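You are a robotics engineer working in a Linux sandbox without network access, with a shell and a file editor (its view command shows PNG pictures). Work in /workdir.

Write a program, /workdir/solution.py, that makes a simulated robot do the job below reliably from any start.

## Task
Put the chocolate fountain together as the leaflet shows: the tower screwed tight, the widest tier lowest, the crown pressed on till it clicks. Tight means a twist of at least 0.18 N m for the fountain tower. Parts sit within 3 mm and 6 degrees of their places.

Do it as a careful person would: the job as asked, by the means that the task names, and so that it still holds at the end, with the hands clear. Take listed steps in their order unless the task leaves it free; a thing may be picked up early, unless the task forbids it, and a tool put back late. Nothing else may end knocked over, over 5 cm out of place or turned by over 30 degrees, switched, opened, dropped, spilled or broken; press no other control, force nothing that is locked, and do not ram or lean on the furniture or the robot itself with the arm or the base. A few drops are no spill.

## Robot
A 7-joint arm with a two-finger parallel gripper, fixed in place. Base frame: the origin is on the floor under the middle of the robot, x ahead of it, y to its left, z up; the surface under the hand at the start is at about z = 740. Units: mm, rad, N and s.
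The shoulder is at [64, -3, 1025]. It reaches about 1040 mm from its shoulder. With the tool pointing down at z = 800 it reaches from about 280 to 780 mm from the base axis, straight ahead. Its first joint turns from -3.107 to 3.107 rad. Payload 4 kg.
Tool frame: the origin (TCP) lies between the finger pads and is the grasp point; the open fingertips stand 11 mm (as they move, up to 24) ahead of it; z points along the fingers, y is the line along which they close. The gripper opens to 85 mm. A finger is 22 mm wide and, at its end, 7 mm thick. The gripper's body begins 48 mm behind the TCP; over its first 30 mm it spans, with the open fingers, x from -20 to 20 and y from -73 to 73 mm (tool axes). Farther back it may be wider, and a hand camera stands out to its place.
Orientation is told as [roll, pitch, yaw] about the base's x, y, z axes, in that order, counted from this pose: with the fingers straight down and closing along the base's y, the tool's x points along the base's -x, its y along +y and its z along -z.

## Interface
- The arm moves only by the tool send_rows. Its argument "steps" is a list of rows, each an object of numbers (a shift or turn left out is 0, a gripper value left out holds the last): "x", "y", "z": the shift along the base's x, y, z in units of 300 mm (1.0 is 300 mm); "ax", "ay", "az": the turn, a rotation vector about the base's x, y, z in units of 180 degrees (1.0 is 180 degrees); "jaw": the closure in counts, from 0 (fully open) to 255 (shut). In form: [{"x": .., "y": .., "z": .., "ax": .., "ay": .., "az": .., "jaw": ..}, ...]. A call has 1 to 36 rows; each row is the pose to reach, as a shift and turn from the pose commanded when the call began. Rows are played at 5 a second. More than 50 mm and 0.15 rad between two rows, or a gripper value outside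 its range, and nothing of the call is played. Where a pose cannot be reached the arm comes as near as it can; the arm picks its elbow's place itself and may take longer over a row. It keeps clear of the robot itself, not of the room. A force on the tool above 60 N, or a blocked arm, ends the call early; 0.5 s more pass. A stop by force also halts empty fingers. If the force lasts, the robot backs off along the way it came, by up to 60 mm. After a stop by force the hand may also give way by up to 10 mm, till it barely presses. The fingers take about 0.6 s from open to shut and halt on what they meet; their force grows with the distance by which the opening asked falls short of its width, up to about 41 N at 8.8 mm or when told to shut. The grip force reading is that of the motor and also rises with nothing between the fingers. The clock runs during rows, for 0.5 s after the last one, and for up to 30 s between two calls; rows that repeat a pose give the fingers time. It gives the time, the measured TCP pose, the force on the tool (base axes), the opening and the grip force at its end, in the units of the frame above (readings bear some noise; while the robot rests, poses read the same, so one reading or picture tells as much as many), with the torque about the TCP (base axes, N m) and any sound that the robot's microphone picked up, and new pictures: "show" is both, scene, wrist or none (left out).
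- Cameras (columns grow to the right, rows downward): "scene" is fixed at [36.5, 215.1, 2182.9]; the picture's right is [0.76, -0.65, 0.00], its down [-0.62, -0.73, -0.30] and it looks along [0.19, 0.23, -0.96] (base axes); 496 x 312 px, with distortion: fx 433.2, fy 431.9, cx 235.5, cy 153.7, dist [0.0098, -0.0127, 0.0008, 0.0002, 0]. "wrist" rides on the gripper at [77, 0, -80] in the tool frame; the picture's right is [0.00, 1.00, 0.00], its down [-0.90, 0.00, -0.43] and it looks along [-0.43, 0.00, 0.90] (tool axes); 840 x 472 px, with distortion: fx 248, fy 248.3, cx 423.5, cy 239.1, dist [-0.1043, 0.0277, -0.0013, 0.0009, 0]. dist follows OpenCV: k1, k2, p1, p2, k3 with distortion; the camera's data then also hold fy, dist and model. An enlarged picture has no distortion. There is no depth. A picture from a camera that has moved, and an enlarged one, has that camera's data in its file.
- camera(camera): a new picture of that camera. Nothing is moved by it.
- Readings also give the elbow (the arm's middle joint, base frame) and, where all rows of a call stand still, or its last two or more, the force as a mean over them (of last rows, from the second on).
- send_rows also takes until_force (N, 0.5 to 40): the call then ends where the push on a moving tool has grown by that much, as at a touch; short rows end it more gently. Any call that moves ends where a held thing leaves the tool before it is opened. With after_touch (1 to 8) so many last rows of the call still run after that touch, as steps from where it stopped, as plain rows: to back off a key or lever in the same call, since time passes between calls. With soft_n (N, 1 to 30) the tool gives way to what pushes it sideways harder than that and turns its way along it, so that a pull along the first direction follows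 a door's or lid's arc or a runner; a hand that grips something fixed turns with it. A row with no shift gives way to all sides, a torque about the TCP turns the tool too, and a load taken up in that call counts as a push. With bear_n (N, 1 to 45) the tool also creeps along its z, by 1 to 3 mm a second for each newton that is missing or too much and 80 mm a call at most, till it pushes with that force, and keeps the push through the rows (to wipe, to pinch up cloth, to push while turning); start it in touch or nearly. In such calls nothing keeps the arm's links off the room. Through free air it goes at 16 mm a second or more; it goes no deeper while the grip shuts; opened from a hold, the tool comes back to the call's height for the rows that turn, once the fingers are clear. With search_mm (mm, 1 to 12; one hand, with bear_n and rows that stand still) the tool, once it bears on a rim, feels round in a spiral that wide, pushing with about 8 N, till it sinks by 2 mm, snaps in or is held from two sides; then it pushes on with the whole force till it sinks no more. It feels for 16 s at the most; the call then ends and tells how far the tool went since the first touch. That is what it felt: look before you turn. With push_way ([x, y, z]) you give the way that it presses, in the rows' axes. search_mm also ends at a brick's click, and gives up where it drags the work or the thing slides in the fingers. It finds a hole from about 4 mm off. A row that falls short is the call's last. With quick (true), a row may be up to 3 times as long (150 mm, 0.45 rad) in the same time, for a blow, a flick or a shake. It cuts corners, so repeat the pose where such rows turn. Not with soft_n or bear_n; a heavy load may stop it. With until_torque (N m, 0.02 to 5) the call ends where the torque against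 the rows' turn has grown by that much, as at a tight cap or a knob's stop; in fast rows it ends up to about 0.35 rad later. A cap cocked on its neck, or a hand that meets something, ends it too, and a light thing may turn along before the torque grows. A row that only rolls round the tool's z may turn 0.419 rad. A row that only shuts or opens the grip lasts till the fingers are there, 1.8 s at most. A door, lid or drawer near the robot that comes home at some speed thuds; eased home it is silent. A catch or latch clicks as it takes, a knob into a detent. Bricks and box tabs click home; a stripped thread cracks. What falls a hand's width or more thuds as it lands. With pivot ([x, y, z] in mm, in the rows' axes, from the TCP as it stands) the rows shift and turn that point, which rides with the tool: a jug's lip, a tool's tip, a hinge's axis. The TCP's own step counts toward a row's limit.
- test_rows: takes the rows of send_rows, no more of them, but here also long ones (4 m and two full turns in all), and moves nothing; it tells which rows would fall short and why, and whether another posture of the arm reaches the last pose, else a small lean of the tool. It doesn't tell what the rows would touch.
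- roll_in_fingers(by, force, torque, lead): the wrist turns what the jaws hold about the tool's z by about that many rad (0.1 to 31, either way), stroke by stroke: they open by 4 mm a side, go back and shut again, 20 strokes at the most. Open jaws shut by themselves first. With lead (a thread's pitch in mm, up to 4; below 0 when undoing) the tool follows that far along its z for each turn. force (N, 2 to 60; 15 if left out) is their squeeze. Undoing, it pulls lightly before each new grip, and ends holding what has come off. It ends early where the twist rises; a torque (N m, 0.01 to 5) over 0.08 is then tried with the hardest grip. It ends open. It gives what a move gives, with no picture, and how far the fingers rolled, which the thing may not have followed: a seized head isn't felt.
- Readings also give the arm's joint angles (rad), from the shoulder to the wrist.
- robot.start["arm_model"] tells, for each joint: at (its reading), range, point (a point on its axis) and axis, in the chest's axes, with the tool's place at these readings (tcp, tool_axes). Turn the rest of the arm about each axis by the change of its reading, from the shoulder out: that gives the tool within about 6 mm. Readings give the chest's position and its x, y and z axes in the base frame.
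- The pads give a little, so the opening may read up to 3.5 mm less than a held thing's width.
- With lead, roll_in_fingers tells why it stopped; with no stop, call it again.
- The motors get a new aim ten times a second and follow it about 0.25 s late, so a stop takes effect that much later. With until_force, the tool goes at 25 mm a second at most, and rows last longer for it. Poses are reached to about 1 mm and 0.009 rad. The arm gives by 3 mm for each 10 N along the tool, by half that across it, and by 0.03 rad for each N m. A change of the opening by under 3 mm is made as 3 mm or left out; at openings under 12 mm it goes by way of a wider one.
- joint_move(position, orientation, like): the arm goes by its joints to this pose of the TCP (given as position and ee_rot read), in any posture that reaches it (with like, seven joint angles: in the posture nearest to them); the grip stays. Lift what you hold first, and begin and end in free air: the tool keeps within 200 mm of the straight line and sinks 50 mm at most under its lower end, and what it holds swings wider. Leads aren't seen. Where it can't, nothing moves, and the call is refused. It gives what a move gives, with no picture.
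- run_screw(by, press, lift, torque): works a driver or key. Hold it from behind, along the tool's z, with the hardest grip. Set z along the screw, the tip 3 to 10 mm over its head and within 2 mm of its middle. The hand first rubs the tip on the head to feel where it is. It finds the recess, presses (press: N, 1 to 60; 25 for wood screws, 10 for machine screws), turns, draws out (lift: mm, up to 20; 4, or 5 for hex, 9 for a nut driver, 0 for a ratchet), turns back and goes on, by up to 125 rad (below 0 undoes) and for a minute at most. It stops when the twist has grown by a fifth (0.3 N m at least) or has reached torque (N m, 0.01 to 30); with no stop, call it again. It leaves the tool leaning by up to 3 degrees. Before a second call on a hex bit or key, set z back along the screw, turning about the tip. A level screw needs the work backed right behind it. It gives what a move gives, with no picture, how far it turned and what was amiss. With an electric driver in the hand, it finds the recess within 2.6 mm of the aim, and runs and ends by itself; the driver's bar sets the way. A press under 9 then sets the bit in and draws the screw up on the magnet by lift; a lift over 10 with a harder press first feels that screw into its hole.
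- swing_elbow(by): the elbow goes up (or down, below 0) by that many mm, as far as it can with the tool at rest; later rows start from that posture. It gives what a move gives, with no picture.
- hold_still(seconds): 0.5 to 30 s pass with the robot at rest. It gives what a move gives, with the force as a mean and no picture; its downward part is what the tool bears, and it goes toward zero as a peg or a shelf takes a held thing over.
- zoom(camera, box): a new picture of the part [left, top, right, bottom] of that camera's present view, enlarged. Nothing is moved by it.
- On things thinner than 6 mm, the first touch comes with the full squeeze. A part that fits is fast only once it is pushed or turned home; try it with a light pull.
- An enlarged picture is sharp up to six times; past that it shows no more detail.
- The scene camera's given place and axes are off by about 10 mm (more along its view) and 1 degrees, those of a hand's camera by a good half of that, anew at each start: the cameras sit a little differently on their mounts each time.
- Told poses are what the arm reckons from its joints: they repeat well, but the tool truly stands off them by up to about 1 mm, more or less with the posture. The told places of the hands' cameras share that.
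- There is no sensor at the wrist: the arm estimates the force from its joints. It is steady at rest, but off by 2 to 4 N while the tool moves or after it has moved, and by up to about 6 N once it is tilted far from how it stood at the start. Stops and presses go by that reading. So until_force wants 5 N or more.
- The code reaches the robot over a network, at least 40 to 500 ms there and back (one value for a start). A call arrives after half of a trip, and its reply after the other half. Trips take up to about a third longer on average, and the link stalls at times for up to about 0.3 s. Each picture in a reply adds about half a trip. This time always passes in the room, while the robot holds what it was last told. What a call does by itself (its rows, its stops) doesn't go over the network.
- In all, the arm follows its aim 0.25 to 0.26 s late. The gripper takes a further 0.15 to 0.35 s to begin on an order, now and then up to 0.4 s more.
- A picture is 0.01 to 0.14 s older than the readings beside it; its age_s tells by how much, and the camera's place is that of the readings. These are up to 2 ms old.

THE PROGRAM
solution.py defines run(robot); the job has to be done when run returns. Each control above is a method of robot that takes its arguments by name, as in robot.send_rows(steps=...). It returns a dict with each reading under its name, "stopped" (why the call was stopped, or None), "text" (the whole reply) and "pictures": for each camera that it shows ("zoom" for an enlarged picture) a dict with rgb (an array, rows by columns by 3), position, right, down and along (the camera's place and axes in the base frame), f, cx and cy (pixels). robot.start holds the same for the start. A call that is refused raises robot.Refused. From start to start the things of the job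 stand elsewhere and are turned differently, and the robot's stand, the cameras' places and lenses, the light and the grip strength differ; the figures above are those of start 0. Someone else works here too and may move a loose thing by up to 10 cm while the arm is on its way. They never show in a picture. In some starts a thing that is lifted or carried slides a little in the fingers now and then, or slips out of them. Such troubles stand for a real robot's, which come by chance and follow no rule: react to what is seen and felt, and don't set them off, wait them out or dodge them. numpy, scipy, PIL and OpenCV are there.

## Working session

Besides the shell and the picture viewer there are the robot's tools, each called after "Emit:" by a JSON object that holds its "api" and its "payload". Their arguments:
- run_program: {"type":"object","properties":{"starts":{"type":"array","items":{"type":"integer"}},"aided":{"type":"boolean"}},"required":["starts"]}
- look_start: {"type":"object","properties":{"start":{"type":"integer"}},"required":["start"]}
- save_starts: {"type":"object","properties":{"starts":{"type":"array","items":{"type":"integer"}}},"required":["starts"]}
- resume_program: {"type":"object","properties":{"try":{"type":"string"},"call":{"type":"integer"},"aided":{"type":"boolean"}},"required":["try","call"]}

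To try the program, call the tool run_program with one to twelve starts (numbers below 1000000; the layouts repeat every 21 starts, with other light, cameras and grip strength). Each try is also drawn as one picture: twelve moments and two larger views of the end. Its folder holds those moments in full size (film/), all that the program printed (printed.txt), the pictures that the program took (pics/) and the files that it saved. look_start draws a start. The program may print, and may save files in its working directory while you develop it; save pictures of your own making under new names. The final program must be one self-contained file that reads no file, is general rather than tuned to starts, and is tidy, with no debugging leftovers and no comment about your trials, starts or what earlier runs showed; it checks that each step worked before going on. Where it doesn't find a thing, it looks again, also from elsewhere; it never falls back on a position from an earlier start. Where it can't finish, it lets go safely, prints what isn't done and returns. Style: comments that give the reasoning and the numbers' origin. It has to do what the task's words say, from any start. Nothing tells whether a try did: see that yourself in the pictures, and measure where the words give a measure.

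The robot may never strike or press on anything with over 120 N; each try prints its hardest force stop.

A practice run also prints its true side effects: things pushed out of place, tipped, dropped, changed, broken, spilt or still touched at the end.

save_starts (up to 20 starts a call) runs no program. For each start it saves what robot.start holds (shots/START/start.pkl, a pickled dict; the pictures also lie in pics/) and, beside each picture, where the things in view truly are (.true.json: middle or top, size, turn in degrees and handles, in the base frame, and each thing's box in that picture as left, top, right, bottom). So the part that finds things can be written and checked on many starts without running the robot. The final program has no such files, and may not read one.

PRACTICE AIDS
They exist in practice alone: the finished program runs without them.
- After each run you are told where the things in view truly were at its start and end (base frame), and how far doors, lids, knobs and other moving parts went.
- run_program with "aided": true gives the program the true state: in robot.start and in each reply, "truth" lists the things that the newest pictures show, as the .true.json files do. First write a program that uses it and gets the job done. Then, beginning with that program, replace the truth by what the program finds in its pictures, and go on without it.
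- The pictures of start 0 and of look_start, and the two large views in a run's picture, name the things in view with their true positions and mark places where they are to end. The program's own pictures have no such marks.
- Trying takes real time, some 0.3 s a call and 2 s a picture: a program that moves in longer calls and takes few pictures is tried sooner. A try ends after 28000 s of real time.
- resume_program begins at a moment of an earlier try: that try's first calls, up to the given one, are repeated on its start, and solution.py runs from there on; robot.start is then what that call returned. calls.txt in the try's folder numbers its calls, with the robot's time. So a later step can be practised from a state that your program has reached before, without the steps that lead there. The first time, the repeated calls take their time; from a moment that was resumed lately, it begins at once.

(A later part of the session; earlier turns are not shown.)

```bash
cd /workdir && wc -l src/*.py my/*.py && cat src/10_shapes.py
```

```text
  237 src/10_shapes.py
  199 src/20_vision.py
  244 src/30_finding.py
  183 src/40_arm.py
  188 src/50_planning.py
   99 my/base.py
   33 my/collect.py
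    9 my/data.py
   38 my/dev.py
   17 my/exp.py
  115 my/geo.py
   17 my/hand.py
   11 my/kin_test.py
   14 my/mont.py
   13 my/montage0.py
   27 my/rect.py
   17 my/t1.py
   19 my/t2.py
   18 my/t3.py
   13 my/t4.py
   29 my/t5.py
   20 my/truths.py
 1560 total
"""Puts the chocolate fountain together in the leaflet's order.

Every part is a body of revolution, so one model does for all of them: its cross-section.
The wrist camera finds a part by fitting that model to the edges in enlarged pictures, and a
planner picks a grip and a way that keep the hand clear of all else.  Each part is looked at
just before it is gripped, measured again in the fingers, and checked in its seat.
Units are mm, rad and N; places are in the base frame unless a name says otherwise.
"""
import itertools
from collections import namedtuple

import cv2
import numpy as np
from scipy.optimize import least_squares
from scipy.sparse.csgraph import dijkstra
from scipy.spatial.transform import Rotation

UP = np.array([0.0, 0.0, 1.0])
TABLE_Z = 740.0                     # told with the task
BOARD_Z = TABLE_Z + 12.0            # the parts are laid out on a board 800 x 340 x 12
BOARD_HALF = np.array([400.0, 170.0])
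TABLE_HALF = np.array([458.0, 270.0])       # about the table's size, as deep as parts may have rolled
WALL_GAP = 5.0                              # a wall may rise this far beyond the table's end
STAND_OFF = 60.0                            # a part is looked at from this far before it is gripped


class Trouble(Exception):
    """A step went wrong in a way that a fresh look and another try may mend."""


def unit(v):
    v = np.asarray(v, float)
    return v / np.maximum(np.linalg.norm(v, axis=-1, keepdims=True), 1e-12)


def turn(rotvec):
    return Rotation.from_rotvec(rotvec).as_matrix()


def angle(a, b):
    return float(np.arccos(np.clip(np.dot(a, b), -1, 1)))


def heading(azimuth):
    return np.stack([np.cos(azimuth), np.sin(azimuth), np.zeros_like(azimuth)], -1)


def turn_onto(a, b):
    """The least turn that takes direction a to direction b."""
    n = np.cross(a, b)
    return turn(angle(a, b) * (unit(n) if np.linalg.norm(n) > 1e-9 else across(a)[0]))


def across(axis):
    """Two unit vectors square to the axis and to each other."""
    e = unit(np.cross(axis, [1.0, 0, 0] if abs(axis[0]) < 0.9 else [0, 1.0, 0]))
    return e, np.cross(axis, e)


# ------------------------------------------------------------------------------- the parts

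class Shape:
    """A body of revolution.  section: its (radius, height) corners, outside upward;
    rims: the corners that show as sharp circles; walls: the sides that show an outline."""

    def __init__(self, name, colour, section, rims, walls):
        self.name, self.colour = name, colour
        self.section = np.array(section, float)
        self.rims, self.walls = rims, walls
        self.radius, self.height = self.section.max(0)
        self.size = np.hypot(self.radius, self.height / 2)
        # Signed distance to the section on a 1 mm grid, for clearances.
        r, z = np.meshgrid(np.arange(0, self.radius + 61), np.arange(-60, self.height + 61), indexing='ij')
        p = np.stack([r, z], -1)[:, :, None]
        a, d = self.section, np.roll(self.section, -1, 0) - self.section
        t = np.clip(((p - a) * d).sum(-1) / (d * d).sum(-1), 0, 1)
        gaps = np.linalg.norm(p - a - t[..., None] * d, axis=-1)
        gaps[..., (a[:, 0] == 0) & (d[:, 0] == 0)] = np.inf       # the axis is no surface
        s = (p[..., 1] + 1e-3 - a[:, 1]) / np.where(d[:, 1] == 0, 1e-9, d[:, 1])
        inside = ((s > 0) & (s <= 1) & (a[:, 0] + s * d[:, 0] > p[..., 0] + 1e-3)).sum(-1) % 2
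        self.field = (gaps.min(-1) * (1 - 2 * inside)).astype(np.float32)


def tier_shape(name, radius, height):
    """A domed skirt under a collar; the bore and the collar are alike on all tiers."""
    neck = height - 14.5
    return Shape(name, 'grey',
                 [(radius, 0), (0.55 * radius + 11, 0.62 * neck), (22.2, neck), (22.2, height), (18.7, height),
                  (17.5, height - 1.3), (17.5, height - 17.3), (21, height - 18), (radius - 2.5, 0)],
                 rims=[0, 2, 3, 5, 6], walls=[2])


# The sections were measured in enlarged pictures of the parts, to about 0.3 mm.
MOTOR = Shape('motor', 'red',
              [(77.5, 0), (77.7, 16), (67.8, 77.8), (60, 82), (12, 85), (12, 105), (10, 108.3), (0, 108.3), (0, 0)],
              rims=[1, 2, 5, 6], walls=[1, 4])
BOWL = Shape('bowl', 'grey', [(65.8, 0), (92, 40.5), (90, 42), (64, 3.2), (12.5, 3.2), (12.5, 0)],
             rims=[1, 2, 4, 5], walls=[0])
RING = Shape('sealing ring', 'blue', [(24, 0), (24, 6), (14, 6), (12.5, 4.8), (12.5, 1.2), (14, 0)],
             rims=[0, 1, 3, 4], walls=[])
TOWER = Shape('tower', 'grey',
              [(23, 0), (21, 40), (16.8, 40), (16.8, 190), (15.5, 193), (13.6, 193), (13.6, 0)],
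              rims=[0, 1, 2, 4, 5, 6], walls=[0, 2])
AUGER = Shape('auger', 'grey',
              [(5, 0), (11, 8), (11, 160), (5, 163), (7, 168), (7, 201), (6, 202), (0, 202), (0, 0)],
              rims=[5], walls=[1, 4])
SLEEVE = Shape('spacer sleeve', 'dark', [(21, 0), (21, 22), (17.5, 22), (17.5, 0)], rims=[0, 1, 2, 3], walls=[0])
CROWN = Shape('crown', 'red',
              [(21.4, 0), (21.4, 12), (29, 28), (26, 28), (13.5, 12.2), (16.8, 12), (16.8, 1.3), (18, 0)],
              rims=[0, 2, 3, 4, 6], walls=[0, 1])
TIERS = [tier_shape('widest tier', 68, 36), tier_shape('wide tier', 57, 34),
         tier_shape('narrow tier', 46, 32), tier_shape('narrowest tier', 35, 30)]
# What is built onto the board: a cup for the auger, a peg, and a stand for the ring.
HOLDER = Shape('holder', None, [(22, 0), (22, 40), (12.5, 40), (12.5, 0)], rims=[0, 1, 2], walls=[0])
PEG = Shape('peg', None, [(11, 0), (11, 30), (0, 30), (0, 0)], rims=[0, 1], walls=[0])
STAND = Shape('stand', None, [(18, 0), (18, 8), (11, 8), (11, 14), (0, 14), (0, 0)], rims=[3], walls=[])
FIXTURES = {HOLDER: (234, 115), PEG: (149, 114), STAND: (-136, 118)}      # in the board's own frame


class Body(namedtuple('Body', 'shape foot axis')):
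    """A shape at a place: foot is the middle of its lower end, axis points to its upper end."""

    def at(self, height):
        return self.foot + height * self.axis

    @property
    def middle(self):
        return self.at(self.shape.height / 2)

    @property
    def top(self):
        return self.at(self.shape.height)

    def moved(self, p, R):
        """From the tool's frame to the base frame, with the tool at (p, R)."""
        return Body(self.shape, p + R @ self.foot, R @ self.axis)

    def seen_from(self, p, R):
        """From the base frame to the frame of a tool at (p, R)."""
        return Body(self.shape, (self.foot - p) @ R, self.axis @ R)

    def lowest(self):
        r, z = self.shape.section.T
        return self.foot[2] + (z * self.axis[2] - r * np.hypot(*self.axis[:2])).min()

    def distance(self, points):
        """Signed distance from the points to the surface, told up to 60 mm."""
        d = points - self.foot
        z = d @ self.axis
        r = np.sqrt(np.maximum((d * d).sum(-1) - z * z, 0))
        field = self.shape.field
        return field[np.minimum(r + 0.5, len(field) - 1).astype(int),
                     np.clip(z + 60.5, 0, field.shape[1] - 1).astype(int)]

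    def skin(self, spacing=9.0):
        """Points that cover the surface."""
        e, f = across(self.axis)
        points = []
        for a, b in zip(self.shape.section, np.roll(self.shape.section, -1, 0)):
            for r, z in np.linspace(a, b, int(np.linalg.norm(b - a) / spacing) + 1, endpoint=False):
                t = np.linspace(0, 2 * np.pi, int(2 * np.pi * r / spacing) + 1, endpoint=False)
                points.append(self.at(z) + r * (np.outer(np.cos(t), e) + np.outer(np.sin(t), f)))
        return np.vstack(points)

    def hides(self, points, eye):
        """Which points have this body between them and the eye: rays against its cones."""
        o, d = points - self.foot, unit(eye - points)
        oz, dz = (o @ self.axis)[:, None], (d @ self.axis)[:, None]
        r0, z0 = self.shape.section.T
        dr, dh = (np.roll(self.shape.section, -1, 0) - self.shape.section).T
        dh = np.where(dh == 0, 1e-3, dh)
        m, n = r0 + dr / dh * (oz - z0), dr / dh * dz
        a = 1 - dz * dz - n * n
        b = (o * d).sum(1)[:, None] - oz * dz - m * n
        disc = b * b - a * ((o * o).sum(1)[:, None] - oz * oz - m * m)
        hit = np.zeros(a.shape, bool)
        for sign in (-1, 1):
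            t = (sign * np.sqrt(np.maximum(disc, 0)) - b) / np.where(np.abs(a) < 1e-12, 1e-12, a)
            part = (oz + t * dz - z0) / dh
            hit |= (disc > 1e-6) & (t > 1.0) & (part >= 0) & (part <= 1)
        return hit.any(1)

    def outline(self, eye, count=48):
        """The edges that face the eye: points, their tangents and which edge each is on."""
        section, d = self.shape.section, eye - self.foot
        eye_z = d @ self.axis
        eye_r = np.linalg.norm(d - eye_z * self.axis)
        e = unit(d - eye_z * self.axis) if eye_r > 1e-6 else across(self.axis)[0]
        f = np.cross(self.axis, e)
        spacing = 2 * np.pi * max(self.shape.radius, self.shape.height / 4) / count
        points, tangents, lifts, labels = [], [], [], []
        for i in self.shape.rims:
            r, z = section[i]
            t = np.linspace(0, 2 * np.pi, max(int(2 * np.pi * r / spacing), count // 2), endpoint=False)
            out = np.outer(np.cos(t), e) + np.outer(np.sin(t), f)
            points.append(self.at(z) + r * out)
            tangents.append(np.cross(self.axis, out))
            lifts.append(0 * out)
            labels += [i] * len(t)
        for i in self.shape.walls:
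            (r0, z0), (r1, z1) = section[i], section[i + 1]
            cos = (r0 + (r1 - r0) / (z1 - z0) * (eye_z - z0)) / max(eye_r, 1e-6)
            if abs(cos) > 0.97:
                continue
            n = max(int((z1 - z0) / spacing), 3)
            s = (np.arange(n)[:, None] + 0.5) / n
            for sign in (-1, 1):
                out = cos * e + sign * np.sqrt(1 - cos * cos) * f
                a, b = self.at(z0) + r0 * out, self.at(z1) + r1 * out
                points.append(a + s * (b - a))
                tangents.append(np.tile(unit(b - a), (n, 1)))
                lifts.append(np.tile(0.05 * out, (n, 1)))      # lest a wall hide its own outline
                labels += [100 + i] * n
        points, tangents, lifts = np.vstack(points), np.vstack(tangents), np.vstack(lifts)
        seen = ~self.hides(points + lifts, eye)
        return points[seen], tangents[seen], np.array(labels)[seen]


# -------------------------------------------------------------------------------- the hand

CAMERA_AT = np.array([77.0, 0.0, -80.0])                       # told with the task
CAMERA_AXES = unit([[0, 1, 0], [-0.902, 0, -0.432], [-0.432, 0, 0.902]])   # right, down, along


def tip_ahead(gap):
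    """The fingertips swing on 57 mm links: 11 mm ahead of the TCP when open, 24 when shut."""
    return 11 + 0.93 * (np.sqrt(57.2 ** 2 - (gap / 2 - 4.9) ** 2) - 43.1)


def finger_boxes(gap):
    """(low, high) corners in the tool frame of what the wrist camera sees of the hand."""
    tip, y = tip_ahead(gap), gap / 2
    boxes = [([-20, -42, -100], [20, 42, -48])]
    for x, y0, y1, z0, z1 in ((11, y, y + 7.5, tip - 38, tip), (11, y, y + 12.5, tip - 45, tip - 6),
                              (20, y - 3, y + 33, tip - 62, tip - 37)):
        boxes += [([-x, y0, z0], [x, y1, z1]), ([-x, -y1, z0], [x, -y0, z1])]
    return np.array(boxes, float)
```

```bash
cd /workdir && cat src/20_vision.py
```

```text
# ------------------------------------------------------------------- pictures and fitting

class View:
    """An enlarged picture (these have no distortion).  For the wrist camera it also holds the
    tool's pose and the error of the camera's mount: a shift and a turn in the tool's axes."""

    def __init__(self, picture, tool=None, gap=85.0, mount=None):
        self.rgb, self.tool, self.gap = picture['rgb'], tool, gap
        self.told_eye = np.array(picture['position'], float)
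        self.told_axes = Rotation.from_matrix([picture[k] for k in ('right', 'down', 'along')]).as_matrix()
        self.f, self.centre = picture['f'], np.array([picture['cx'], picture['cy']])
        self.mount = np.zeros(6) if mount is None else mount
        # Logarithms make an edge count alike in light and in shade.
        self.log = cv2.GaussianBlur(np.log(self.rgb.astype(np.float32) + 24), (0, 0), 1.0)
        self.edge_cache = {}

    @property
    def eye(self):
        return self.told_eye if self.tool is None else self.told_eye + self.tool[1] @ self.mount[:3]

    @property
    def axes(self):
        return self.told_axes if self.tool is None else self.told_axes @ turn(self.tool[1] @ self.mount[3:]).T

    def pixel(self, points):
        c = (points - self.eye) @ self.axes.T
        return self.centre + self.f * c[..., :2] / np.maximum(c[..., 2:], 1.0)

    def ray(self, pixel):
        xy = (np.asarray(pixel, float) - self.centre) / self.f
        return unit(np.concatenate([xy, np.ones_like(xy[..., :1])], -1) @ self.axes)

    def on_level(self, pixel, z):
        ray = self.ray(pixel)
        return self.eye + ray * (z - self.eye[2]) / np.minimum(ray[..., 2:], -0.05)

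    def scale(self, point):
        """Pixels per mm at that point."""
        return self.f / max((point - self.eye) @ self.axes[2], 30.0)

    def shows(self, points, border=4):
        """Which points are inside the picture and not behind the fingers."""
        uv = self.pixel(points)
        seen = ((uv > border) & (uv < np.array(self.rgb.shape[1::-1]) - 1 - border)).all(-1)
        seen &= (points - self.eye) @ self.axes[2] > 20
        if self.tool is not None:
            p, R = self.tool
            eye, d = (self.eye - p) @ R, (points - self.eye) @ R
            boxes = finger_boxes(self.gap) + np.array([[-1.5], [1.5]])
            t = (boxes - eye)[None] / np.where(np.abs(d) < 1e-9, 1e-9, d)[:, None, None]
            near, far = t.min(2).max(-1), t.max(2).min(-1)
            seen &= ~((near < far) & (near < 1) & (far > 0)).any(1)
        return seen

    def edges_of(self, body, others=(), count=48):
        """The body's edges in this picture: points, pixels, normals and edge labels."""
        points, tangents, labels = body.outline(self.eye, count)
        seen = self.shows(points)
        for other in others:
            seen &= ~other.hides(points, self.eye)
        points, tangents = points[seen], tangents[seen]
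        uv = self.pixel(points)
        t = unit(self.pixel(points + 0.1 * tangents) - uv)
        return points, uv, t[:, ::-1] * [-1, 1], labels[seen]

    def find_steps(self, uv, normals, reach):
        """Offset and strength of the best colour step along each normal, within reach pixels."""
        s = np.arange(-reach - 1, reach + 2)
        line = uv[:, None] + normals[:, None] * s[:, None]
        aside = normals[:, None, ::-1] * [-1, 1]
        colour = sum(cv2.remap(self.log, (line + k * aside).astype(np.float32), None, cv2.INTER_LINEAR,
                               borderMode=cv2.BORDER_REPLICATE) for k in (-2, 0, 2)) / 3
        step = np.linalg.norm(colour[:, 2:] - colour[:, :-2], axis=2)
        a, b, c = step[:, :-2], step[:, 1:-1], step[:, 2:]
        merit = np.sqrt(b) * ((b >= a) & (b >= c)) * np.exp(-0.5 * (s[2:-2] / (0.6 * reach)) ** 2)
        i, j = np.arange(len(uv)), merit.argmax(1)
        a, b, c = a[i, j], b[i, j], c[i, j]
        offset = s[2:-2][j] + np.clip(0.5 * (a - c) / np.minimum(a - 2 * b + c, -1e-6), -1, 1)
        return offset, np.where(merit[i, j] > 0, b, 0)

    def edge_maps(self, shrink):
        """For eight directions: how much more the colour changes across than along."""
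        if shrink not in self.edge_cache:
            small = cv2.resize(self.log, None, fx=1 / shrink, fy=1 / shrink, interpolation=cv2.INTER_AREA)
            gx, gy = cv2.Sobel(small, -1, 1, 0) / 4, cv2.Sobel(small, -1, 0, 1) / 4
            rise = [np.linalg.norm(gx * np.cos(t) + gy * np.sin(t), axis=2) for t in np.arange(8) * np.pi / 8]
            maps = [np.maximum(rise[k] - rise[(k + 4) % 8], 0) for k in range(8)]
            self.edge_cache[shrink] = np.array([cv2.GaussianBlur(m / (m + 0.15), (0, 0), 0.7) for m in maps],
                                               np.float32)
        return self.edge_cache[shrink]


def slide(body, view, reach, others=(), level=True):
    """Shifts the body by up to reach mm to where its edges match the picture best; it keeps its
    height if level, else its distance.  Gives the match (0..1) and the shifted body."""
    scale = view.scale(body.middle)
    shrink = int(np.clip(round(scale * max(0.8, body.shape.size / 70)), 1, 8))
    maps = view.edge_maps(shrink)
    _, uv, normals, _ = view.edges_of(body, others)
    if len(uv) < 12:
        return 0.0, body
    n = int(reach * scale / shrink) + 1
    bins = np.round(np.arctan2(normals[:, 1], normals[:, 0]) * 8 / np.pi).astype(int) % 8
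    total = np.zeros((2 * n + 1, 2 * n + 1), np.float32)
    for (x, y), k in zip(np.round((uv + 0.5) / shrink - 0.5).astype(int), bins):
        x0, y0 = max(x - n, 0), max(y - n, 0)
        patch = maps[k, y0:y + n + 1, x0:x + n + 1]
        total[y0 - y + n:y0 - y + n + patch.shape[0], x0 - x + n:x0 - x + n + patch.shape[1]] += patch
    y, x = np.unravel_index(total.argmax(), total.shape)
    pixel = view.pixel(body.middle) + shrink * np.array([x - n, y - n])
    middle = (view.on_level(pixel, body.middle[2]) if level
              else view.eye + view.ray(pixel) * np.linalg.norm(body.middle - view.eye))
    return float(total.max()) / len(uv), body._replace(foot=body.foot + middle - body.middle)


POSE_JITTER = 0.4     # mm; poses are told to about 1 mm at worst
# match: the share of the body's edges that was found; first: that of its first rim alone;
# weight: the inverse covariance of its place and lean.
Fit = namedtuple('Fit', 'body match first weight')


def fit(body, views, others=(), slack=(30.0, 30.0, 30.0), lean=0.5, axes=np.eye(3), reach=3.0):
    """Draws the body's edges onto those in the views by Gauss-Newton steps.  It may leave its
    place by about slack (mm, along the columns of axes) and its axis by about lean (rad)."""
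    start = body
    prior = np.zeros((6, 6))
    prior[:3, :3] = axes @ np.diag(1 / np.square(slack)) @ axes.T
    prior[3:, 3:] = axes @ np.diag(np.ones(3) / np.square(lean)) @ axes.T
    jitter = [np.zeros(2) for _ in views]      # pixels: the arm's told pose is a little off in each view
    for within in (reach, reach, 0.6 * reach, 0.6 * reach, 0.4 * reach, 1.0, 0.8, 0.8, 0.8):
        weight, pull, found, follow = np.zeros((6, 6)), np.zeros(6), [], {}
        for k, view in enumerate(views):
            points, uv, normals, labels = view.edges_of(body, others, 72)
            if len(uv) < 8:
                continue
            scale = view.scale(body.middle)
            pixels = max(int(within * scale), 2) + 1
            offset, strength = view.find_steps(uv + jitter[k], normals, pixels)
            c = (points - view.eye) @ view.axes.T
            grad = view.f / c[:, 2:] * np.c_[normals, -(normals * c[:, :2]).sum(1) / c[:, 2]] @ view.axes
            J = np.c_[grad, np.cross(points - body.middle, grad)]
            # An edge point is good to about a pixel, and neighbours share their errors.
            w = 0.3 * strength / (strength + 0.1) / (1 + (offset / (0.3 * pixels)) ** 2) / max(1, scale / 4) ** 2
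            weight += J.T @ (J * w[:, None])
            pull += J.T @ (w * offset)
            if len(views) > 1:
                stiff = 1 / (POSE_JITTER * scale) ** 2
                mixed = J.T @ (normals * w[:, None])
                give = np.linalg.inv(normals.T @ (normals * w[:, None]) + stiff * np.eye(2))
                own = normals.T @ (w * offset) - stiff * jitter[k]
                weight -= mixed @ give @ mixed.T
                pull -= mixed @ give @ own
                follow[k] = give @ own, give @ mixed.T
            tolerance = max(1.0, 0.4 * scale)
            found.append((np.clip(strength / 0.06 - 0.3, 0, 1) * np.exp(-0.5 * (offset / tolerance) ** 2), labels))
        if not found:
            return Fit(start, 0.0, 0.0, weight)
        drift = np.r_[body.middle - start.middle, np.cross(start.axis, body.axis)]
        spin = np.r_[0, 0, 0, body.axis]                        # turning about the axis shows nothing
        step = np.linalg.solve(weight + prior + 1e9 * np.outer(spin, spin), pull - prior @ drift)
        for k, (own, shared) in follow.items():
            jitter[k] += own - shared @ step
        axis = turn(step[3:]) @ body.axis
        body = Body(body.shape, body.middle + step[:3] - axis * body.shape.height / 2, axis)
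    found, labels = np.hstack(found)
    first = labels == body.shape.rims[0]
    return Fit(body, found.mean(), found[first].sum() / max(first.sum(), 1), weight)


def calibrate(motor, views):
    """Finds the error of the wrist camera's mount from views of the motor out of several
    directions: with the right mount they all put it at one place on the board.  Sets the mount,
    which the views share, and gives the motor and by how much the views still disagree."""
    mount, misfit = views[0].mount, np.inf
    for reach in (25, 8, 2):
        sightings = []
        for view in views:
            tries = [slide(motor._replace(foot=motor.foot + d * view.axes[2]), view, reach, level=False)
                     for d in np.linspace(-reach, reach, 9)]
            seen = fit(max(tries, key=lambda t: t[0])[1], [view], lean=0.01)
            if seen.match > 0.5:
                spread = np.linalg.inv(seen.weight[:3, :3] + 1e-3 * np.eye(3)) + 0.3 ** 2 * np.eye(3)
                sightings.append((view, view.axes @ (seen.body.middle - view.eye),
                                  np.linalg.cholesky(np.linalg.inv(view.axes @ spread @ view.axes.T)).T))
        if len(sightings) < (2 if reach > 2 else 4):
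            return motor, np.inf

        def errors(x):
            mount[:] = x[:6]
            middle = np.r_[x[6:], motor.middle[2]]
            return np.concatenate([w @ (view.axes @ (middle - view.eye) - c) for view, c, w in sightings]
                                  + [x[:3] / 8, x[3:6] / 0.012])       # the told errors of the mount

        x = least_squares(errors, np.r_[mount, motor.foot[:2]], x_scale=[1, 1, 1, .003, .003, .003, 1, 1]).x
        misfit = np.abs(errors(x)[:-6]).max()
        motor = motor._replace(foot=np.r_[x[6:], motor.foot[2]])
    return motor, misfit
```

```bash
cd /workdir && cat src/30_finding.py
```

```text
# ------------------------------------------------------------ finding the board and the parts

class Slab(namedtuple('Slab', 'middle yaw half')):
    """The board, or the table's front part: u runs along it, v across and away from the robot."""

    @property
    def axes(self):
        return np.array([heading(self.yaw), heading(self.yaw + np.pi / 2), UP])

    def point(self, u, v, z=BOARD_Z):
        return np.stack(np.broadcast_arrays(u, v, z), -1) @ self.axes + self.middle * [1, 1, 0]

    def local(self, points):
        return (points - self.middle * [1, 1, 0]) @ self.axes.T

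    def beyond(self, points):
        """How far the points are outside its ends and its sides."""
        return np.abs(self.local(points)[..., :2]) - self.half


class Bench(namedtuple('Bench', 'table board leaflet')):
    """What stays put.  The leaflet is given by its lower edge, from which it leans back."""

    def fixtures(self):
        return [Body(shape, self.board.point(*place), UP) for shape, place in FIXTURES.items()]

    def floor(self, points):
        return np.where(self.board.beyond(points).max(-1) < 0, BOARD_Z, TABLE_Z)

    def to_floor(self, points):
        """Signed distance to the board or the table under it."""
        out = np.concatenate([self.board.beyond(points), points[..., 2:] - BOARD_Z], -1)
        box = np.linalg.norm(np.maximum(out, 0), axis=-1) + np.minimum(out.max(-1), 0)
        return np.minimum(box, points[..., 2] - TABLE_Z)

    def to_leaflet(self, points):
        """It leans back by some 35 degrees; 25 leaves room for error."""
        u, v, z = np.moveaxis(self.leaflet.local(points), -1, 0)
        return np.maximum(np.abs(u) - self.leaflet.half[0], 0.42 * (z - TABLE_Z) - 0.91 * v)

    def rest(self, shape, middle, axis):
        """The body with its middle over that place, let down till it touches."""
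        body = Body(shape, middle - axis * shape.height / 2, axis)
        skin = body.skin()
        return body._replace(foot=body.foot + UP * (self.floor(skin) - skin[:, 2]).max())


def rise_across(views, points, measure):
    """For rows of points on the table: how a measure of the colour rises from row to row, as the
    mean along the row.  Steps are clipped, so that a few things lying across count for little."""
    total = count = 0
    for view in views:
        seen = cv2.remap(view.log, view.pixel(points).astype(np.float32), None, cv2.INTER_LINEAR,
                         borderValue=(np.nan,) * 3) @ measure
        rise = np.clip(np.pad(seen[4:] - seen[:-4], ((2, 2), (0, 0))), -0.12, 0.12)
        total, count = total + np.nansum(rise, 1), count + np.isfinite(rise).sum(1)
    return total / np.maximum(count, points.shape[1] / 2)


def find_table(views, near, yaws, reach):
    """The table's front edge and its two ends: there warm wood meets grey floor or wall.  Gives
    how clear they are, and the table's front part (as deep as parts may lie)."""
    shifts, warmth, best = np.arange(-reach, reach, reach / 60)[:, None], np.array([1, 0, -1]), (-1, None)
    for yaw in yaws:
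        frame = Slab(near, yaw, None)
        front = rise_across(views, frame.point(np.arange(-400, 400, 6), shifts - TABLE_HALF[1], TABLE_Z), warmth)
        v = shifts[front.argmax(), 0]
        along = v + np.arange(10, 400, 6) - TABLE_HALF[1]
        ends = [rise_across(views, frame.point(side * (TABLE_HALF[0] - shifts), along, TABLE_Z), warmth)
                for side in (-1, 1)]
        left, right = [shifts[end.argmax(), 0] for end in ends]
        merit = (2 * front.max() + ends[0].max() + ends[1].max()) / 4
        if merit > best[0]:
            best = merit, Slab(frame.point((left - right) / 2, v), yaw, TABLE_HALF - [(left + right) / 2, 0])
    return best


def find_board(views, table):
    """The board lies within the table's edges, nearly square to them; it casts a thin shadow."""
    shifts, light, best = np.arange(-60, 60, 1.0)[:, None], np.ones(3) / 3, (-1, None)
    start = table.point(0, BOARD_HALF[1] + 30 - table.half[1])
    for yaw in table.yaw + np.radians(np.arange(-4, 4.1, 0.25)):
        frame, place, merit = Slab(start, yaw, BOARD_HALF), [], 0
        for k, rows in enumerate((lambda a, b: frame.point(a, b), lambda a, b: frame.point(b, a))):
            along, clear = np.arange(5 - BOARD_HALF[1 - k], BOARD_HALF[1 - k], 3), 0
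            for side in (-1, 1):
                points = rows(shifts + side * BOARD_HALF[k], along)
                inside = table.beyond(points)[..., k].max(1) < -8
                clear = clear + np.where(inside, -side * rise_across(views, points, light), -1)
            place.append(shifts[clear.argmax(), 0])
            merit += clear.max() * BOARD_HALF[1 - k]
        if merit > best[0]:
            best = merit, Slab(frame.point(*place), yaw, BOARD_HALF)
    return best[1]


def colour_maps(view, board):
    """How red, blue, grey or dark each pixel is beside the board, which cancels the colour cast."""
    grid = board.point(*np.meshgrid(np.arange(-390, 400, 15), np.arange(-160, 170, 15))).reshape(-1, 3)
    x, y = view.pixel(grid[view.shows(grid)]).astype(int).T
    d = view.log - np.median(view.log[y, x] if len(x) > 50 else view.log.reshape(-1, 3), 0)
    red, blue, light = d[..., 0] - d[..., 1], d[..., 2] - d[..., :2].mean(2), d.mean(2)
    around = cv2.resize(cv2.medianBlur(np.clip(128 + 60 * light[::8, ::8], 0, 255).astype(np.uint8), 19),
                        light.shape[::-1]) / 60 - 128 / 60
    red, blue, grey, dark = np.clip(np.float32([red / 0.12 - 1, blue / 0.15 - 4, blue / 0.12 - 0.4,
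                                                (around - light) / 0.35 - 0.4]), 0, 1)
    return dict(red=red, blue=blue, grey=grey * (1 - blue), dark=dark * (1 - red))


def find_leaflet(views, table, board):
    """The leaflet's lower edge: the front of a grey patch behind the board that is wider than any part."""
    step = 4
    u, v = np.meshgrid(np.arange(15 - table.half[0], table.half[0] - 15, step), np.arange(-130, 330, step), indexing='ij')
    points = table.point(u, v + 100, TABLE_Z)
    seen = np.array([cv2.remap(colour_maps(view, board)['grey'], view.pixel(points).astype(np.float32), None,
                               cv2.INTER_LINEAR, borderValue=np.nan) for view in views])
    grey = np.nansum(seen, 0) > 0.5 * np.isfinite(seen).sum(0) - 0.01          # unseen counts as grey
    grey &= board.local(points)[..., 1] > BOARD_HALF[1]
    grey = cv2.morphologyEx(cv2.morphologyEx(grey.astype(np.uint8), cv2.MORPH_CLOSE, np.ones((3, 3))), cv2.MORPH_OPEN,
                            cv2.getStructuringElement(cv2.MORPH_ELLIPSE, (15, 15)))
    front = points[np.arange(len(u)), np.where(grey.any(1), grey.argmax(1), -1)]
    best = None, None
    for i, j in itertools.combinations(range(0, len(front), 6), 2):
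        edge = Slab(front[i], np.arctan2(*(front[j] - front[i])[1::-1]), None)
        off = edge.local(front)[:, 1]
        on = (np.abs(off) < 5) & (table.local(front)[:, 1] < table.half[1])
        merit = on.sum() - 3 * (off < -10).sum()
        if on.any() and (best[0] is None or merit > best[0]):
            low, high = edge.local(front[on])[[0, -1], 0]
            best = merit, Slab(edge.point((low + high) / 2, 0), edge.yaw, np.array([(high - low) / 2 + 25, 0]))
    return best[1] or Slab(table.point(0, table.half[1]), table.yaw, table.half)


class Search:
    """Looks for parts in a set of views.  Colour proposes places, edges decide; what has been
    found is painted out, so that it isn't taken for something else."""

    def __init__(self, views, bench, known=()):
        self.views, self.bench, self.board, self.known = views, bench, bench.board, []
        self.colours = [colour_maps(view, bench.board) for view in views]
        for view, maps in zip(views, self.colours):
            # Floor, wall and leaflet are grey or dark as well.
            below = view.on_level(np.moveaxis(np.indices(view.rgb.shape[:2])[::-1], 0, -1), TABLE_Z)
            off = np.abs(bench.table.local(below)[..., :2] - [0, 200]) > bench.table.half + [-3, 197]
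            for name in ('grey', 'dark'):
                maps[name][off.any(-1) | (bench.to_leaflet(below) < 5)] = np.nan
        for body in known:
            self.paint_out(body)

    def paint_out(self, body):
        self.known.append(body)
        for view, maps in zip(self.views, self.colours):
            hull = cv2.convexHull(np.clip(view.pixel(body.skin()), -2000, 2000).astype(np.int32))
            for colour in maps.values():
                cv2.fillConvexPoly(colour, hull, np.nan)

    def share(self, colour, points):
        """For sets of points: the mean of that colour over those that show."""
        total = count = 0
        for view, maps in zip(self.views, self.colours):
            value = cv2.remap(maps[colour], view.pixel(points).astype(np.float32), None,
                              cv2.INTER_NEAREST, borderValue=np.nan)
            total, count = total + np.nansum(value, 1), count + np.isfinite(value).sum(1)
        return total / np.maximum(count, 0.6 * points.shape[1])

    def seeds(self, shape, axes, number):
        """The places and axes where the part's colour fills its outline best, and not its surroundings."""
        u, v = np.meshgrid(np.arange(-460, 461, 7.0), np.arange(-215, 331, 7.0))
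        places, merits = self.board.point(u, v).reshape(-1, 3), []
        places[:, 2] = self.bench.floor(places)
        for axis in axes:
            body = Body(shape, -axis * shape.height / 2, axis)
            lift, colour = -UP * body.lowest(), shape.colour
            skin, out = body.skin(), heading(np.arange(16) * np.pi / 8)
            inside = skin[np.linspace(0, len(skin) - 1, 24).astype(int)]
            around = skin[(skin @ out.T).argmax(0)] + 9 * out
            if shape is TOWER and abs(axis[2]) > 0.9:
                # Upright steel mirrors the board; only the bore stands out.
                colour, inside, around = 'dark', UP * shape.height / 2 + 7 * out, UP * shape.height / 2 + 22 * out
            merit = self.share(colour, places[:, None] + lift + inside[::4])
            some = merit > 0.3
            merit[some] = (self.share(colour, places[some, None] + lift + inside)
                           - 0.7 * self.share(colour, places[some, None] + lift + around)) if some.any() else 0
            merits.append(merit * some)
        merits = np.array(merits)
        for _ in range(number):
            k, i = np.unravel_index(merits.argmax(), merits.shape)
            if merits[k, i] < 0.25:
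                return
            merits[:, np.linalg.norm(places - places[i], axis=1) < 0.7 * shape.radius + 6] = 0
            yield places[i], axes[k]

    def variants(self, shape, place, axis):
        """The ways in which the part may rest there; over the board's edge it leans outward."""
        if abs(axis[2]) < 0.9:
            axes = [sign * turn(UP * a) @ axis + UP * pitch for sign in (1, -1) for a in (-0.07, 0, 0.07)
                    for pitch in (-0.08, 0, 0.08)]
            if shape.height < 2 * shape.radius:
                axes = [turn(UP * a) @ axis for a in np.arange(12) * np.pi / 6]
            return [self.bench.rest(shape, place, unit(a)) for a in axes]
        bodies = [self.bench.rest(shape, place, axis)]
        if shape is RING:
            bodies.append(bodies[0]._replace(foot=bodies[0].foot + 8 * UP))        # on its stand
        outward = self.board.axes[:2] * np.sign(self.board.local(place)[:2, None])
        outward = list(outward[self.board.beyond(place) > -20])
        for out in outward + [unit(a + b) for a, b in itertools.combinations(outward, 2)]:
            bodies += [self.bench.rest(shape, place, turn_onto(UP, unit(UP + s * out)) @ axis)
                       for s in (0.15, 0.3, 0.45, 0.65) if s < 16 / shape.radius]
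        return bodies

    def find(self, shape, axes, number=1):
        """The best fits of that shape, so many at most."""
        fits = []
        for place, axis in self.seeds(shape, axes, 5 + 2 * number):
            tries = []
            for body in self.variants(shape, place, axis):
                reach = 10 + shape.size / 10
                slid = [slide(body, view, reach, self.known) for view in self.views
                        if len(view.edges_of(body, self.known)[0]) > 0.5 * len(body.outline(view.eye)[0])]
                tries += sorted(slid, key=lambda t: -t[0])[:1]
            for _, body in sorted(tries, key=lambda t: -t[0])[:2]:
                fits.append(fit(body, self.views, self.known, slack=(10, 10, 3), lean=0.1))
        found = []
        for seen in sorted(fits, key=lambda f: -self.merit(f)):
            if len(found) < number and self.merit(seen) > 0.45 and self.is_free(seen.body):
                found.append(seen)
                self.paint_out(seen.body)
        return found

    def merit(self, seen):
        # The tiers differ in nothing but the skirt's rim.
        return min(seen.match, seen.first) if seen.body.shape in TIERS else seen.match

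    def is_free(self, body):
        """Whether the body rests on the board or the table and runs through nothing known."""
        skin = body.skin()
        return -5 < self.bench.to_floor(skin).min() < 12 and all(
            np.linalg.norm(body.middle - other.middle) > 0.7 * (body.shape.radius + other.shape.radius)
            and other.distance(skin).min() > -5 for other in self.known)


LYING = list(heading(np.arange(24) * np.pi / 24))
```

```bash
cd /workdir && cat src/40_arm.py
```

```text
# --------------------------------------------------------------------------------- the arm

REST = np.diag([-1.0, 1.0, -1.0])      # the tool's axes at roll = pitch = yaw = 0
WRIST_BACK = 310.0                     # from the TCP to the sixth joint, as in the arm's model


def tool_axes(z, x):
    """Tool orientations with the fingers along z and the camera as far as may be toward x."""
    z = unit(z)
    y = unit(np.cross(z, x))
    return np.stack([np.cross(y, z), y, z], -1)


def leaning(azimuth, tilt):
    """The fingers lean from straight down toward the azimuth; the camera is on the upper side."""
    out = heading(azimuth)
    return tool_axes(out * np.sin(tilt) - UP * np.cos(tilt), out * np.cos(tilt) + UP * np.sin(tilt))


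def pad_points(gap):
    """The corners and edges of the finger pads, in the tool frame."""
    tip = tip_ahead(gap)
    return np.array([(x, side * (gap / 2 + y), tip - z) for x in (-11, 0, 11) for side in (-1, 1)
                     for y, z in ((0, 0), (7.5, 0), (0, 12), (12.5, 7), (12.5, 20), (0, 26), (12.5, 33))])


def hand_balls(gap):
    """Balls (x, y, z, radius) in the tool frame that cover the hand behind the pads.  Read off
    pictures of the hand from two sides, with the fingers open, half shut and shut."""
    tip, y = tip_ahead(gap), gap / 2
    knuckle, elbow = np.array([y + 24, tip - 47]), np.array([57 + gap / 14, -62 - gap / 4])
    balls = []
    for side in (-1, 1):
        for a, b, xs, r in (([y + 7, tip - 42], knuckle, (-6, 6), 8), (knuckle, elbow, (-6, 6), 8),
                            ([y + 7, tip - 45], [13, -78], (-13, 13), 7)):
            balls += [(x, side * b_y, b_z, r) for x in xs for b_y, b_z in np.linspace(a, b, 4)]
        balls += [(x, side * 14, -56, 8) for x in (-12, 0, 12)] + [(0, side * 14, -70, 21), (0, side * 30, -86, 21)]
    balls += [(x, 0, -56, 8) for x in (-12, 0, 12)]
    balls += [(27 * np.cos(t), 27 * np.sin(t), -110, 13) for t in np.arange(8) * np.pi / 4]
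    balls += [(0, 0, -z, 40) for z in range(130, 250, 28)] + [(0, 0, -272, 50), (0, 0, -WRIST_BACK, 66)]
    balls += [(-43, 0, -93, 17), (-43, 0, -108, 17)]                        # cable box
    balls += [(79, 0, -98, 19), (62, 0, -104, 10), (48, 0, -110, 10)]       # camera and its stalk
    balls += [(x, y, -152, 18) for x in (42, 62) for y in (-34, -11, 11, 34)]   # the wrist's own housing
    return np.array(balls, float)


def placed(points, p, R):
    """Tool-frame points in the base frame, for one pose or many."""
    return p[..., None, :] + points @ np.swapaxes(R, -1, -2)


LINK_RADII = np.array([55.0, 62, 56, 52, 50, 50])


def link_centres(elbow, wrist):
    """Where the balls stand that cover the upper arm's end, the elbow and the forearm."""
    return np.stack([0.75 * elbow] + [elbow + s * (wrist - elbow) for s in (0, 0.2, 0.4, 0.6, 0.8)], -2)


def to_mast(points):
    """Distance to the robot's own mast and the head on it, as triangulated from scene pictures."""
    return np.minimum(np.linalg.norm(points[..., :2] - [-60, 175], axis=-1) - 35,
                      np.linalg.norm(points - [-40, 190, 1540], axis=-1) - 115)


class Arm:
    """The robot's readings, kinematics and plain moves."""

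    def __init__(self, robot):
        self.robot = robot
        model, chest = robot.start['arm_model'], np.array(robot.start['chest position'])
        self.zero, self.points, self.axes = np.array(model['at']), model['point'] + chest, unit(model['axis'])
        self.tcp, self.tool = model['tcp'] + chest, Rotation.from_matrix(np.transpose(model['tool_axes'])).as_matrix()
        self.limits = np.array(model['range'])
        upright = self.forward(np.zeros(7))[2][0]
        self.shoulder = np.r_[upright[0, :2], upright[1, 2]]
        self.upper, self.fore = upright[3, 2] - upright[1, 2], upright[5, 2] - upright[3, 2]
        self.mount = np.zeros(6)
        self.note(robot.start)

    def note(self, reply):
        self.reply = reply
        self.p = np.array(reply['position'], float)
        self.R = Rotation.from_euler('xyz', reply['ee_rot']).as_matrix() @ REST
        self.q, self.gap = np.array(reply['joint angles']), reply['finger_gap']
        return reply

    def forward(self, q):
        """TCP, tool axes and joint places for rows of joint angles."""
        q = np.atleast_2d(q)
        R, shift, joints = np.eye(3)[None], np.zeros((len(q), 3)), []
        for i in range(7):
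            joints.append(R @ self.points[i] + shift)
            R = R @ turn(np.outer(q[:, i] - self.zero[i], self.axes[i]))
            shift = joints[-1] - R @ self.points[i]
        return R @ self.tcp + shift, R @ self.tool, np.stack(joints, 1)

    def postures(self, p, R):
        """Six postures for each pose (wrist bent either way; elbow up or swung away from the mast),
        their costs, and the balls round their links.  The cost grows near a joint's stop, near the
        mast and near a singularity: at all of these the arm would move its elbow unasked."""
        wrist = p - WRIST_BACK * R[..., 2] - self.shoulder
        reach, out = np.linalg.norm(wrist, axis=-1), np.hypot(wrist[..., 0], wrist[..., 1])
        q4 = np.arccos(np.clip((reach ** 2 - self.upper ** 2 - self.fore ** 2) / (2 * self.upper * self.fore), -1, 1))
        postures = []
        for q3 in (0.0, -0.55, -1.1):
            aside = np.arcsin(np.clip(-self.fore * np.sin(q4) * np.sin(q3) / out, -1, 1))
            q1 = np.arctan2(wrist[..., 1], wrist[..., 0]) - aside
            q2 = (np.arctan2(out * np.cos(aside), wrist[..., 2])
                  - np.arctan2(self.fore * np.sin(q4) * np.cos(q3), self.upper + self.fore * np.cos(q4)))
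            forearm = (turn(np.outer(q1, UP)) @ turn(np.outer(q2, [0, 1, 0])) @ turn(-q3 * UP)
                       @ turn(np.outer(q4, [0, 1, 0])))
            W = np.swapaxes(forearm, -1, -2) @ R * [-1, -1, 1]
            postures += [np.stack([q1, q2, q3 + 0 * q1, q4, -np.arctan2(s * W[..., 1, 2], s * W[..., 0, 2]),
                                   s * np.arccos(np.clip(W[..., 2, 2], -1, 1)),
                                   -np.arctan2(s * W[..., 2, 1], -s * W[..., 2, 0])], -1) for s in (1, -1)]
        q = np.array(postures)
        elbow = self.upper * (heading(q[..., 0]) * np.sin(q[..., 1:2]) + UP * np.cos(q[..., 1:2]))
        links = self.shoulder + link_centres(elbow, wrist)
        mast = (to_mast(links) - LINK_RADII).min(-1)
        room = np.minimum(q - self.limits[:, 0], self.limits[:, 1] - q).min(-1)
        cost = (8 * np.maximum(0.3 - room, 0) + 8 * np.maximum(0.45 - np.abs(q[..., 5]), 0) - 0.5 * q[..., 2]
                + 8 * np.maximum(0.55 - q4, 0) + 0.02 * np.maximum(280 - out, 0) + 0.05 * np.maximum(40 - mast, 0))
        return q, np.where((room > 0.07) & (q4 > 0.25) & (out > 200) & (mast > 12), cost, np.inf), links

    def rows(self, poses, gap=None, **options):
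        """Plays poses (p, R) as rows.  Rows count from the pose last commanded, which differs from
        the measured one only by the arm's sag; so counting from the measured pose cancels that."""
        steps = []
        for p, R in poses:
            values = np.r_[(p - self.p) / 300, Rotation.from_matrix(R @ self.R.T).as_rotvec() / np.pi]
            steps.append(dict(zip(('x', 'y', 'z', 'ax', 'ay', 'az'), values.tolist())))
            if gap is not None:
                steps[-1]['jaw'] = int(np.clip(round((85 - gap) / 0.335), 0, 255))   # 0.335 mm a count
        return self.note(self.robot.send_rows(steps=steps, **options))

    def line(self, p, R=None, stride=30.0, **options):
        """Goes straight to a pose, stride mm to a row; tells whether the call was stopped."""
        R = self.R if R is None else R
        spin = Rotation.from_matrix(R @ self.R.T).as_rotvec()
        n = int(min(max(np.linalg.norm(p - self.p) / stride, np.linalg.norm(spin) / 0.1), 35)) + 1
        poses = [(self.p + s * (p - self.p), turn(s * spin) @ self.R) for s in np.arange(1, n + 1) / n]
        return bool(self.rows(poses, **options)['stopped'])

    def set_gap(self, gap):
        self.rows([(self.p, self.R)], gap=gap)

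    def swing(self, q, pose=None):
        """Goes to a posture along the straight line in joint space, which the planner has checked;
        in short legs, so that the arm keeps to it.  pose: where the TCP is to end exactly."""
        legs = np.linspace(self.q, q, int(np.abs(q - self.q).max() / 1.0) + 2)
        for start, end in zip(legs, legs[1:]):
            ps, Rs, _ = self.forward(np.linspace(start, end, 33)[1:])
            p, R = pose if pose is not None and np.allclose(end, q) else (ps[-1], Rs[-1])
            try:
                self.note(self.robot.joint_move(position=p.tolist(), like=end.tolist(),
                                                orientation=Rotation.from_matrix(R @ REST).as_euler('xyz').tolist()))
            except self.robot.Refused:
                log('REFUSED', start, end)  # DEV
                self.rows(list(zip(ps[:-1], Rs[:-1])) + [(p, R)])
            if self.reply['stopped'] or np.linalg.norm(self.p - p) > 25:
                raise Trouble('the arm fell short on its way: %s' % self.reply['stopped'])

    def look(self, points=None, margin=10.0):
        """An enlarged wrist picture that takes in the points; without any, the whole view."""
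        box = [0, 0, 840, 472]
        if points is not None:
            # The told lens: f = 248 px and barrel distortion; the box is given in its picture.
            c = ((points - self.p) @ self.R - CAMERA_AT - self.mount[:3]) @ CAMERA_AXES.T
            xy = np.clip(c[:, :2] / np.maximum(c[:, 2:], 20), [-1.9, -1.1], [1.9, 1.1])
            r2 = np.minimum((xy * xy).sum(1, keepdims=True), 3)
            uv = [423.5, 239.1] + 248 * xy * (1 - 0.1043 * r2 + 0.0277 * r2 * r2)
            half = (uv.max(0) - uv.min(0)) / 2 + 248 * margin / max(c[:, 2].mean(), 50)
            half = np.array([420, 236]) * np.clip((half / [420, 236]).max(), 1 / 6, 1)
            middle = np.clip((uv.max(0) + uv.min(0)) / 2, half, [840, 472] - half)
            box = np.round(np.r_[middle - half, middle + half]).astype(int).tolist()
        picture = self.robot.zoom(camera='wrist', box=box)['pictures']['zoom']
        # The arm may have settled a little since the last reading; the picture has its present pose.
        self.R = Rotation.from_matrix(np.transpose([picture[k] for k in ('right', 'down', 'along')]) @ CAMERA_AXES).as_matrix()
        self.p = picture['position'] - self.R @ CAMERA_AT
        return View(picture, (self.p, self.R), self.gap, self.mount)
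```

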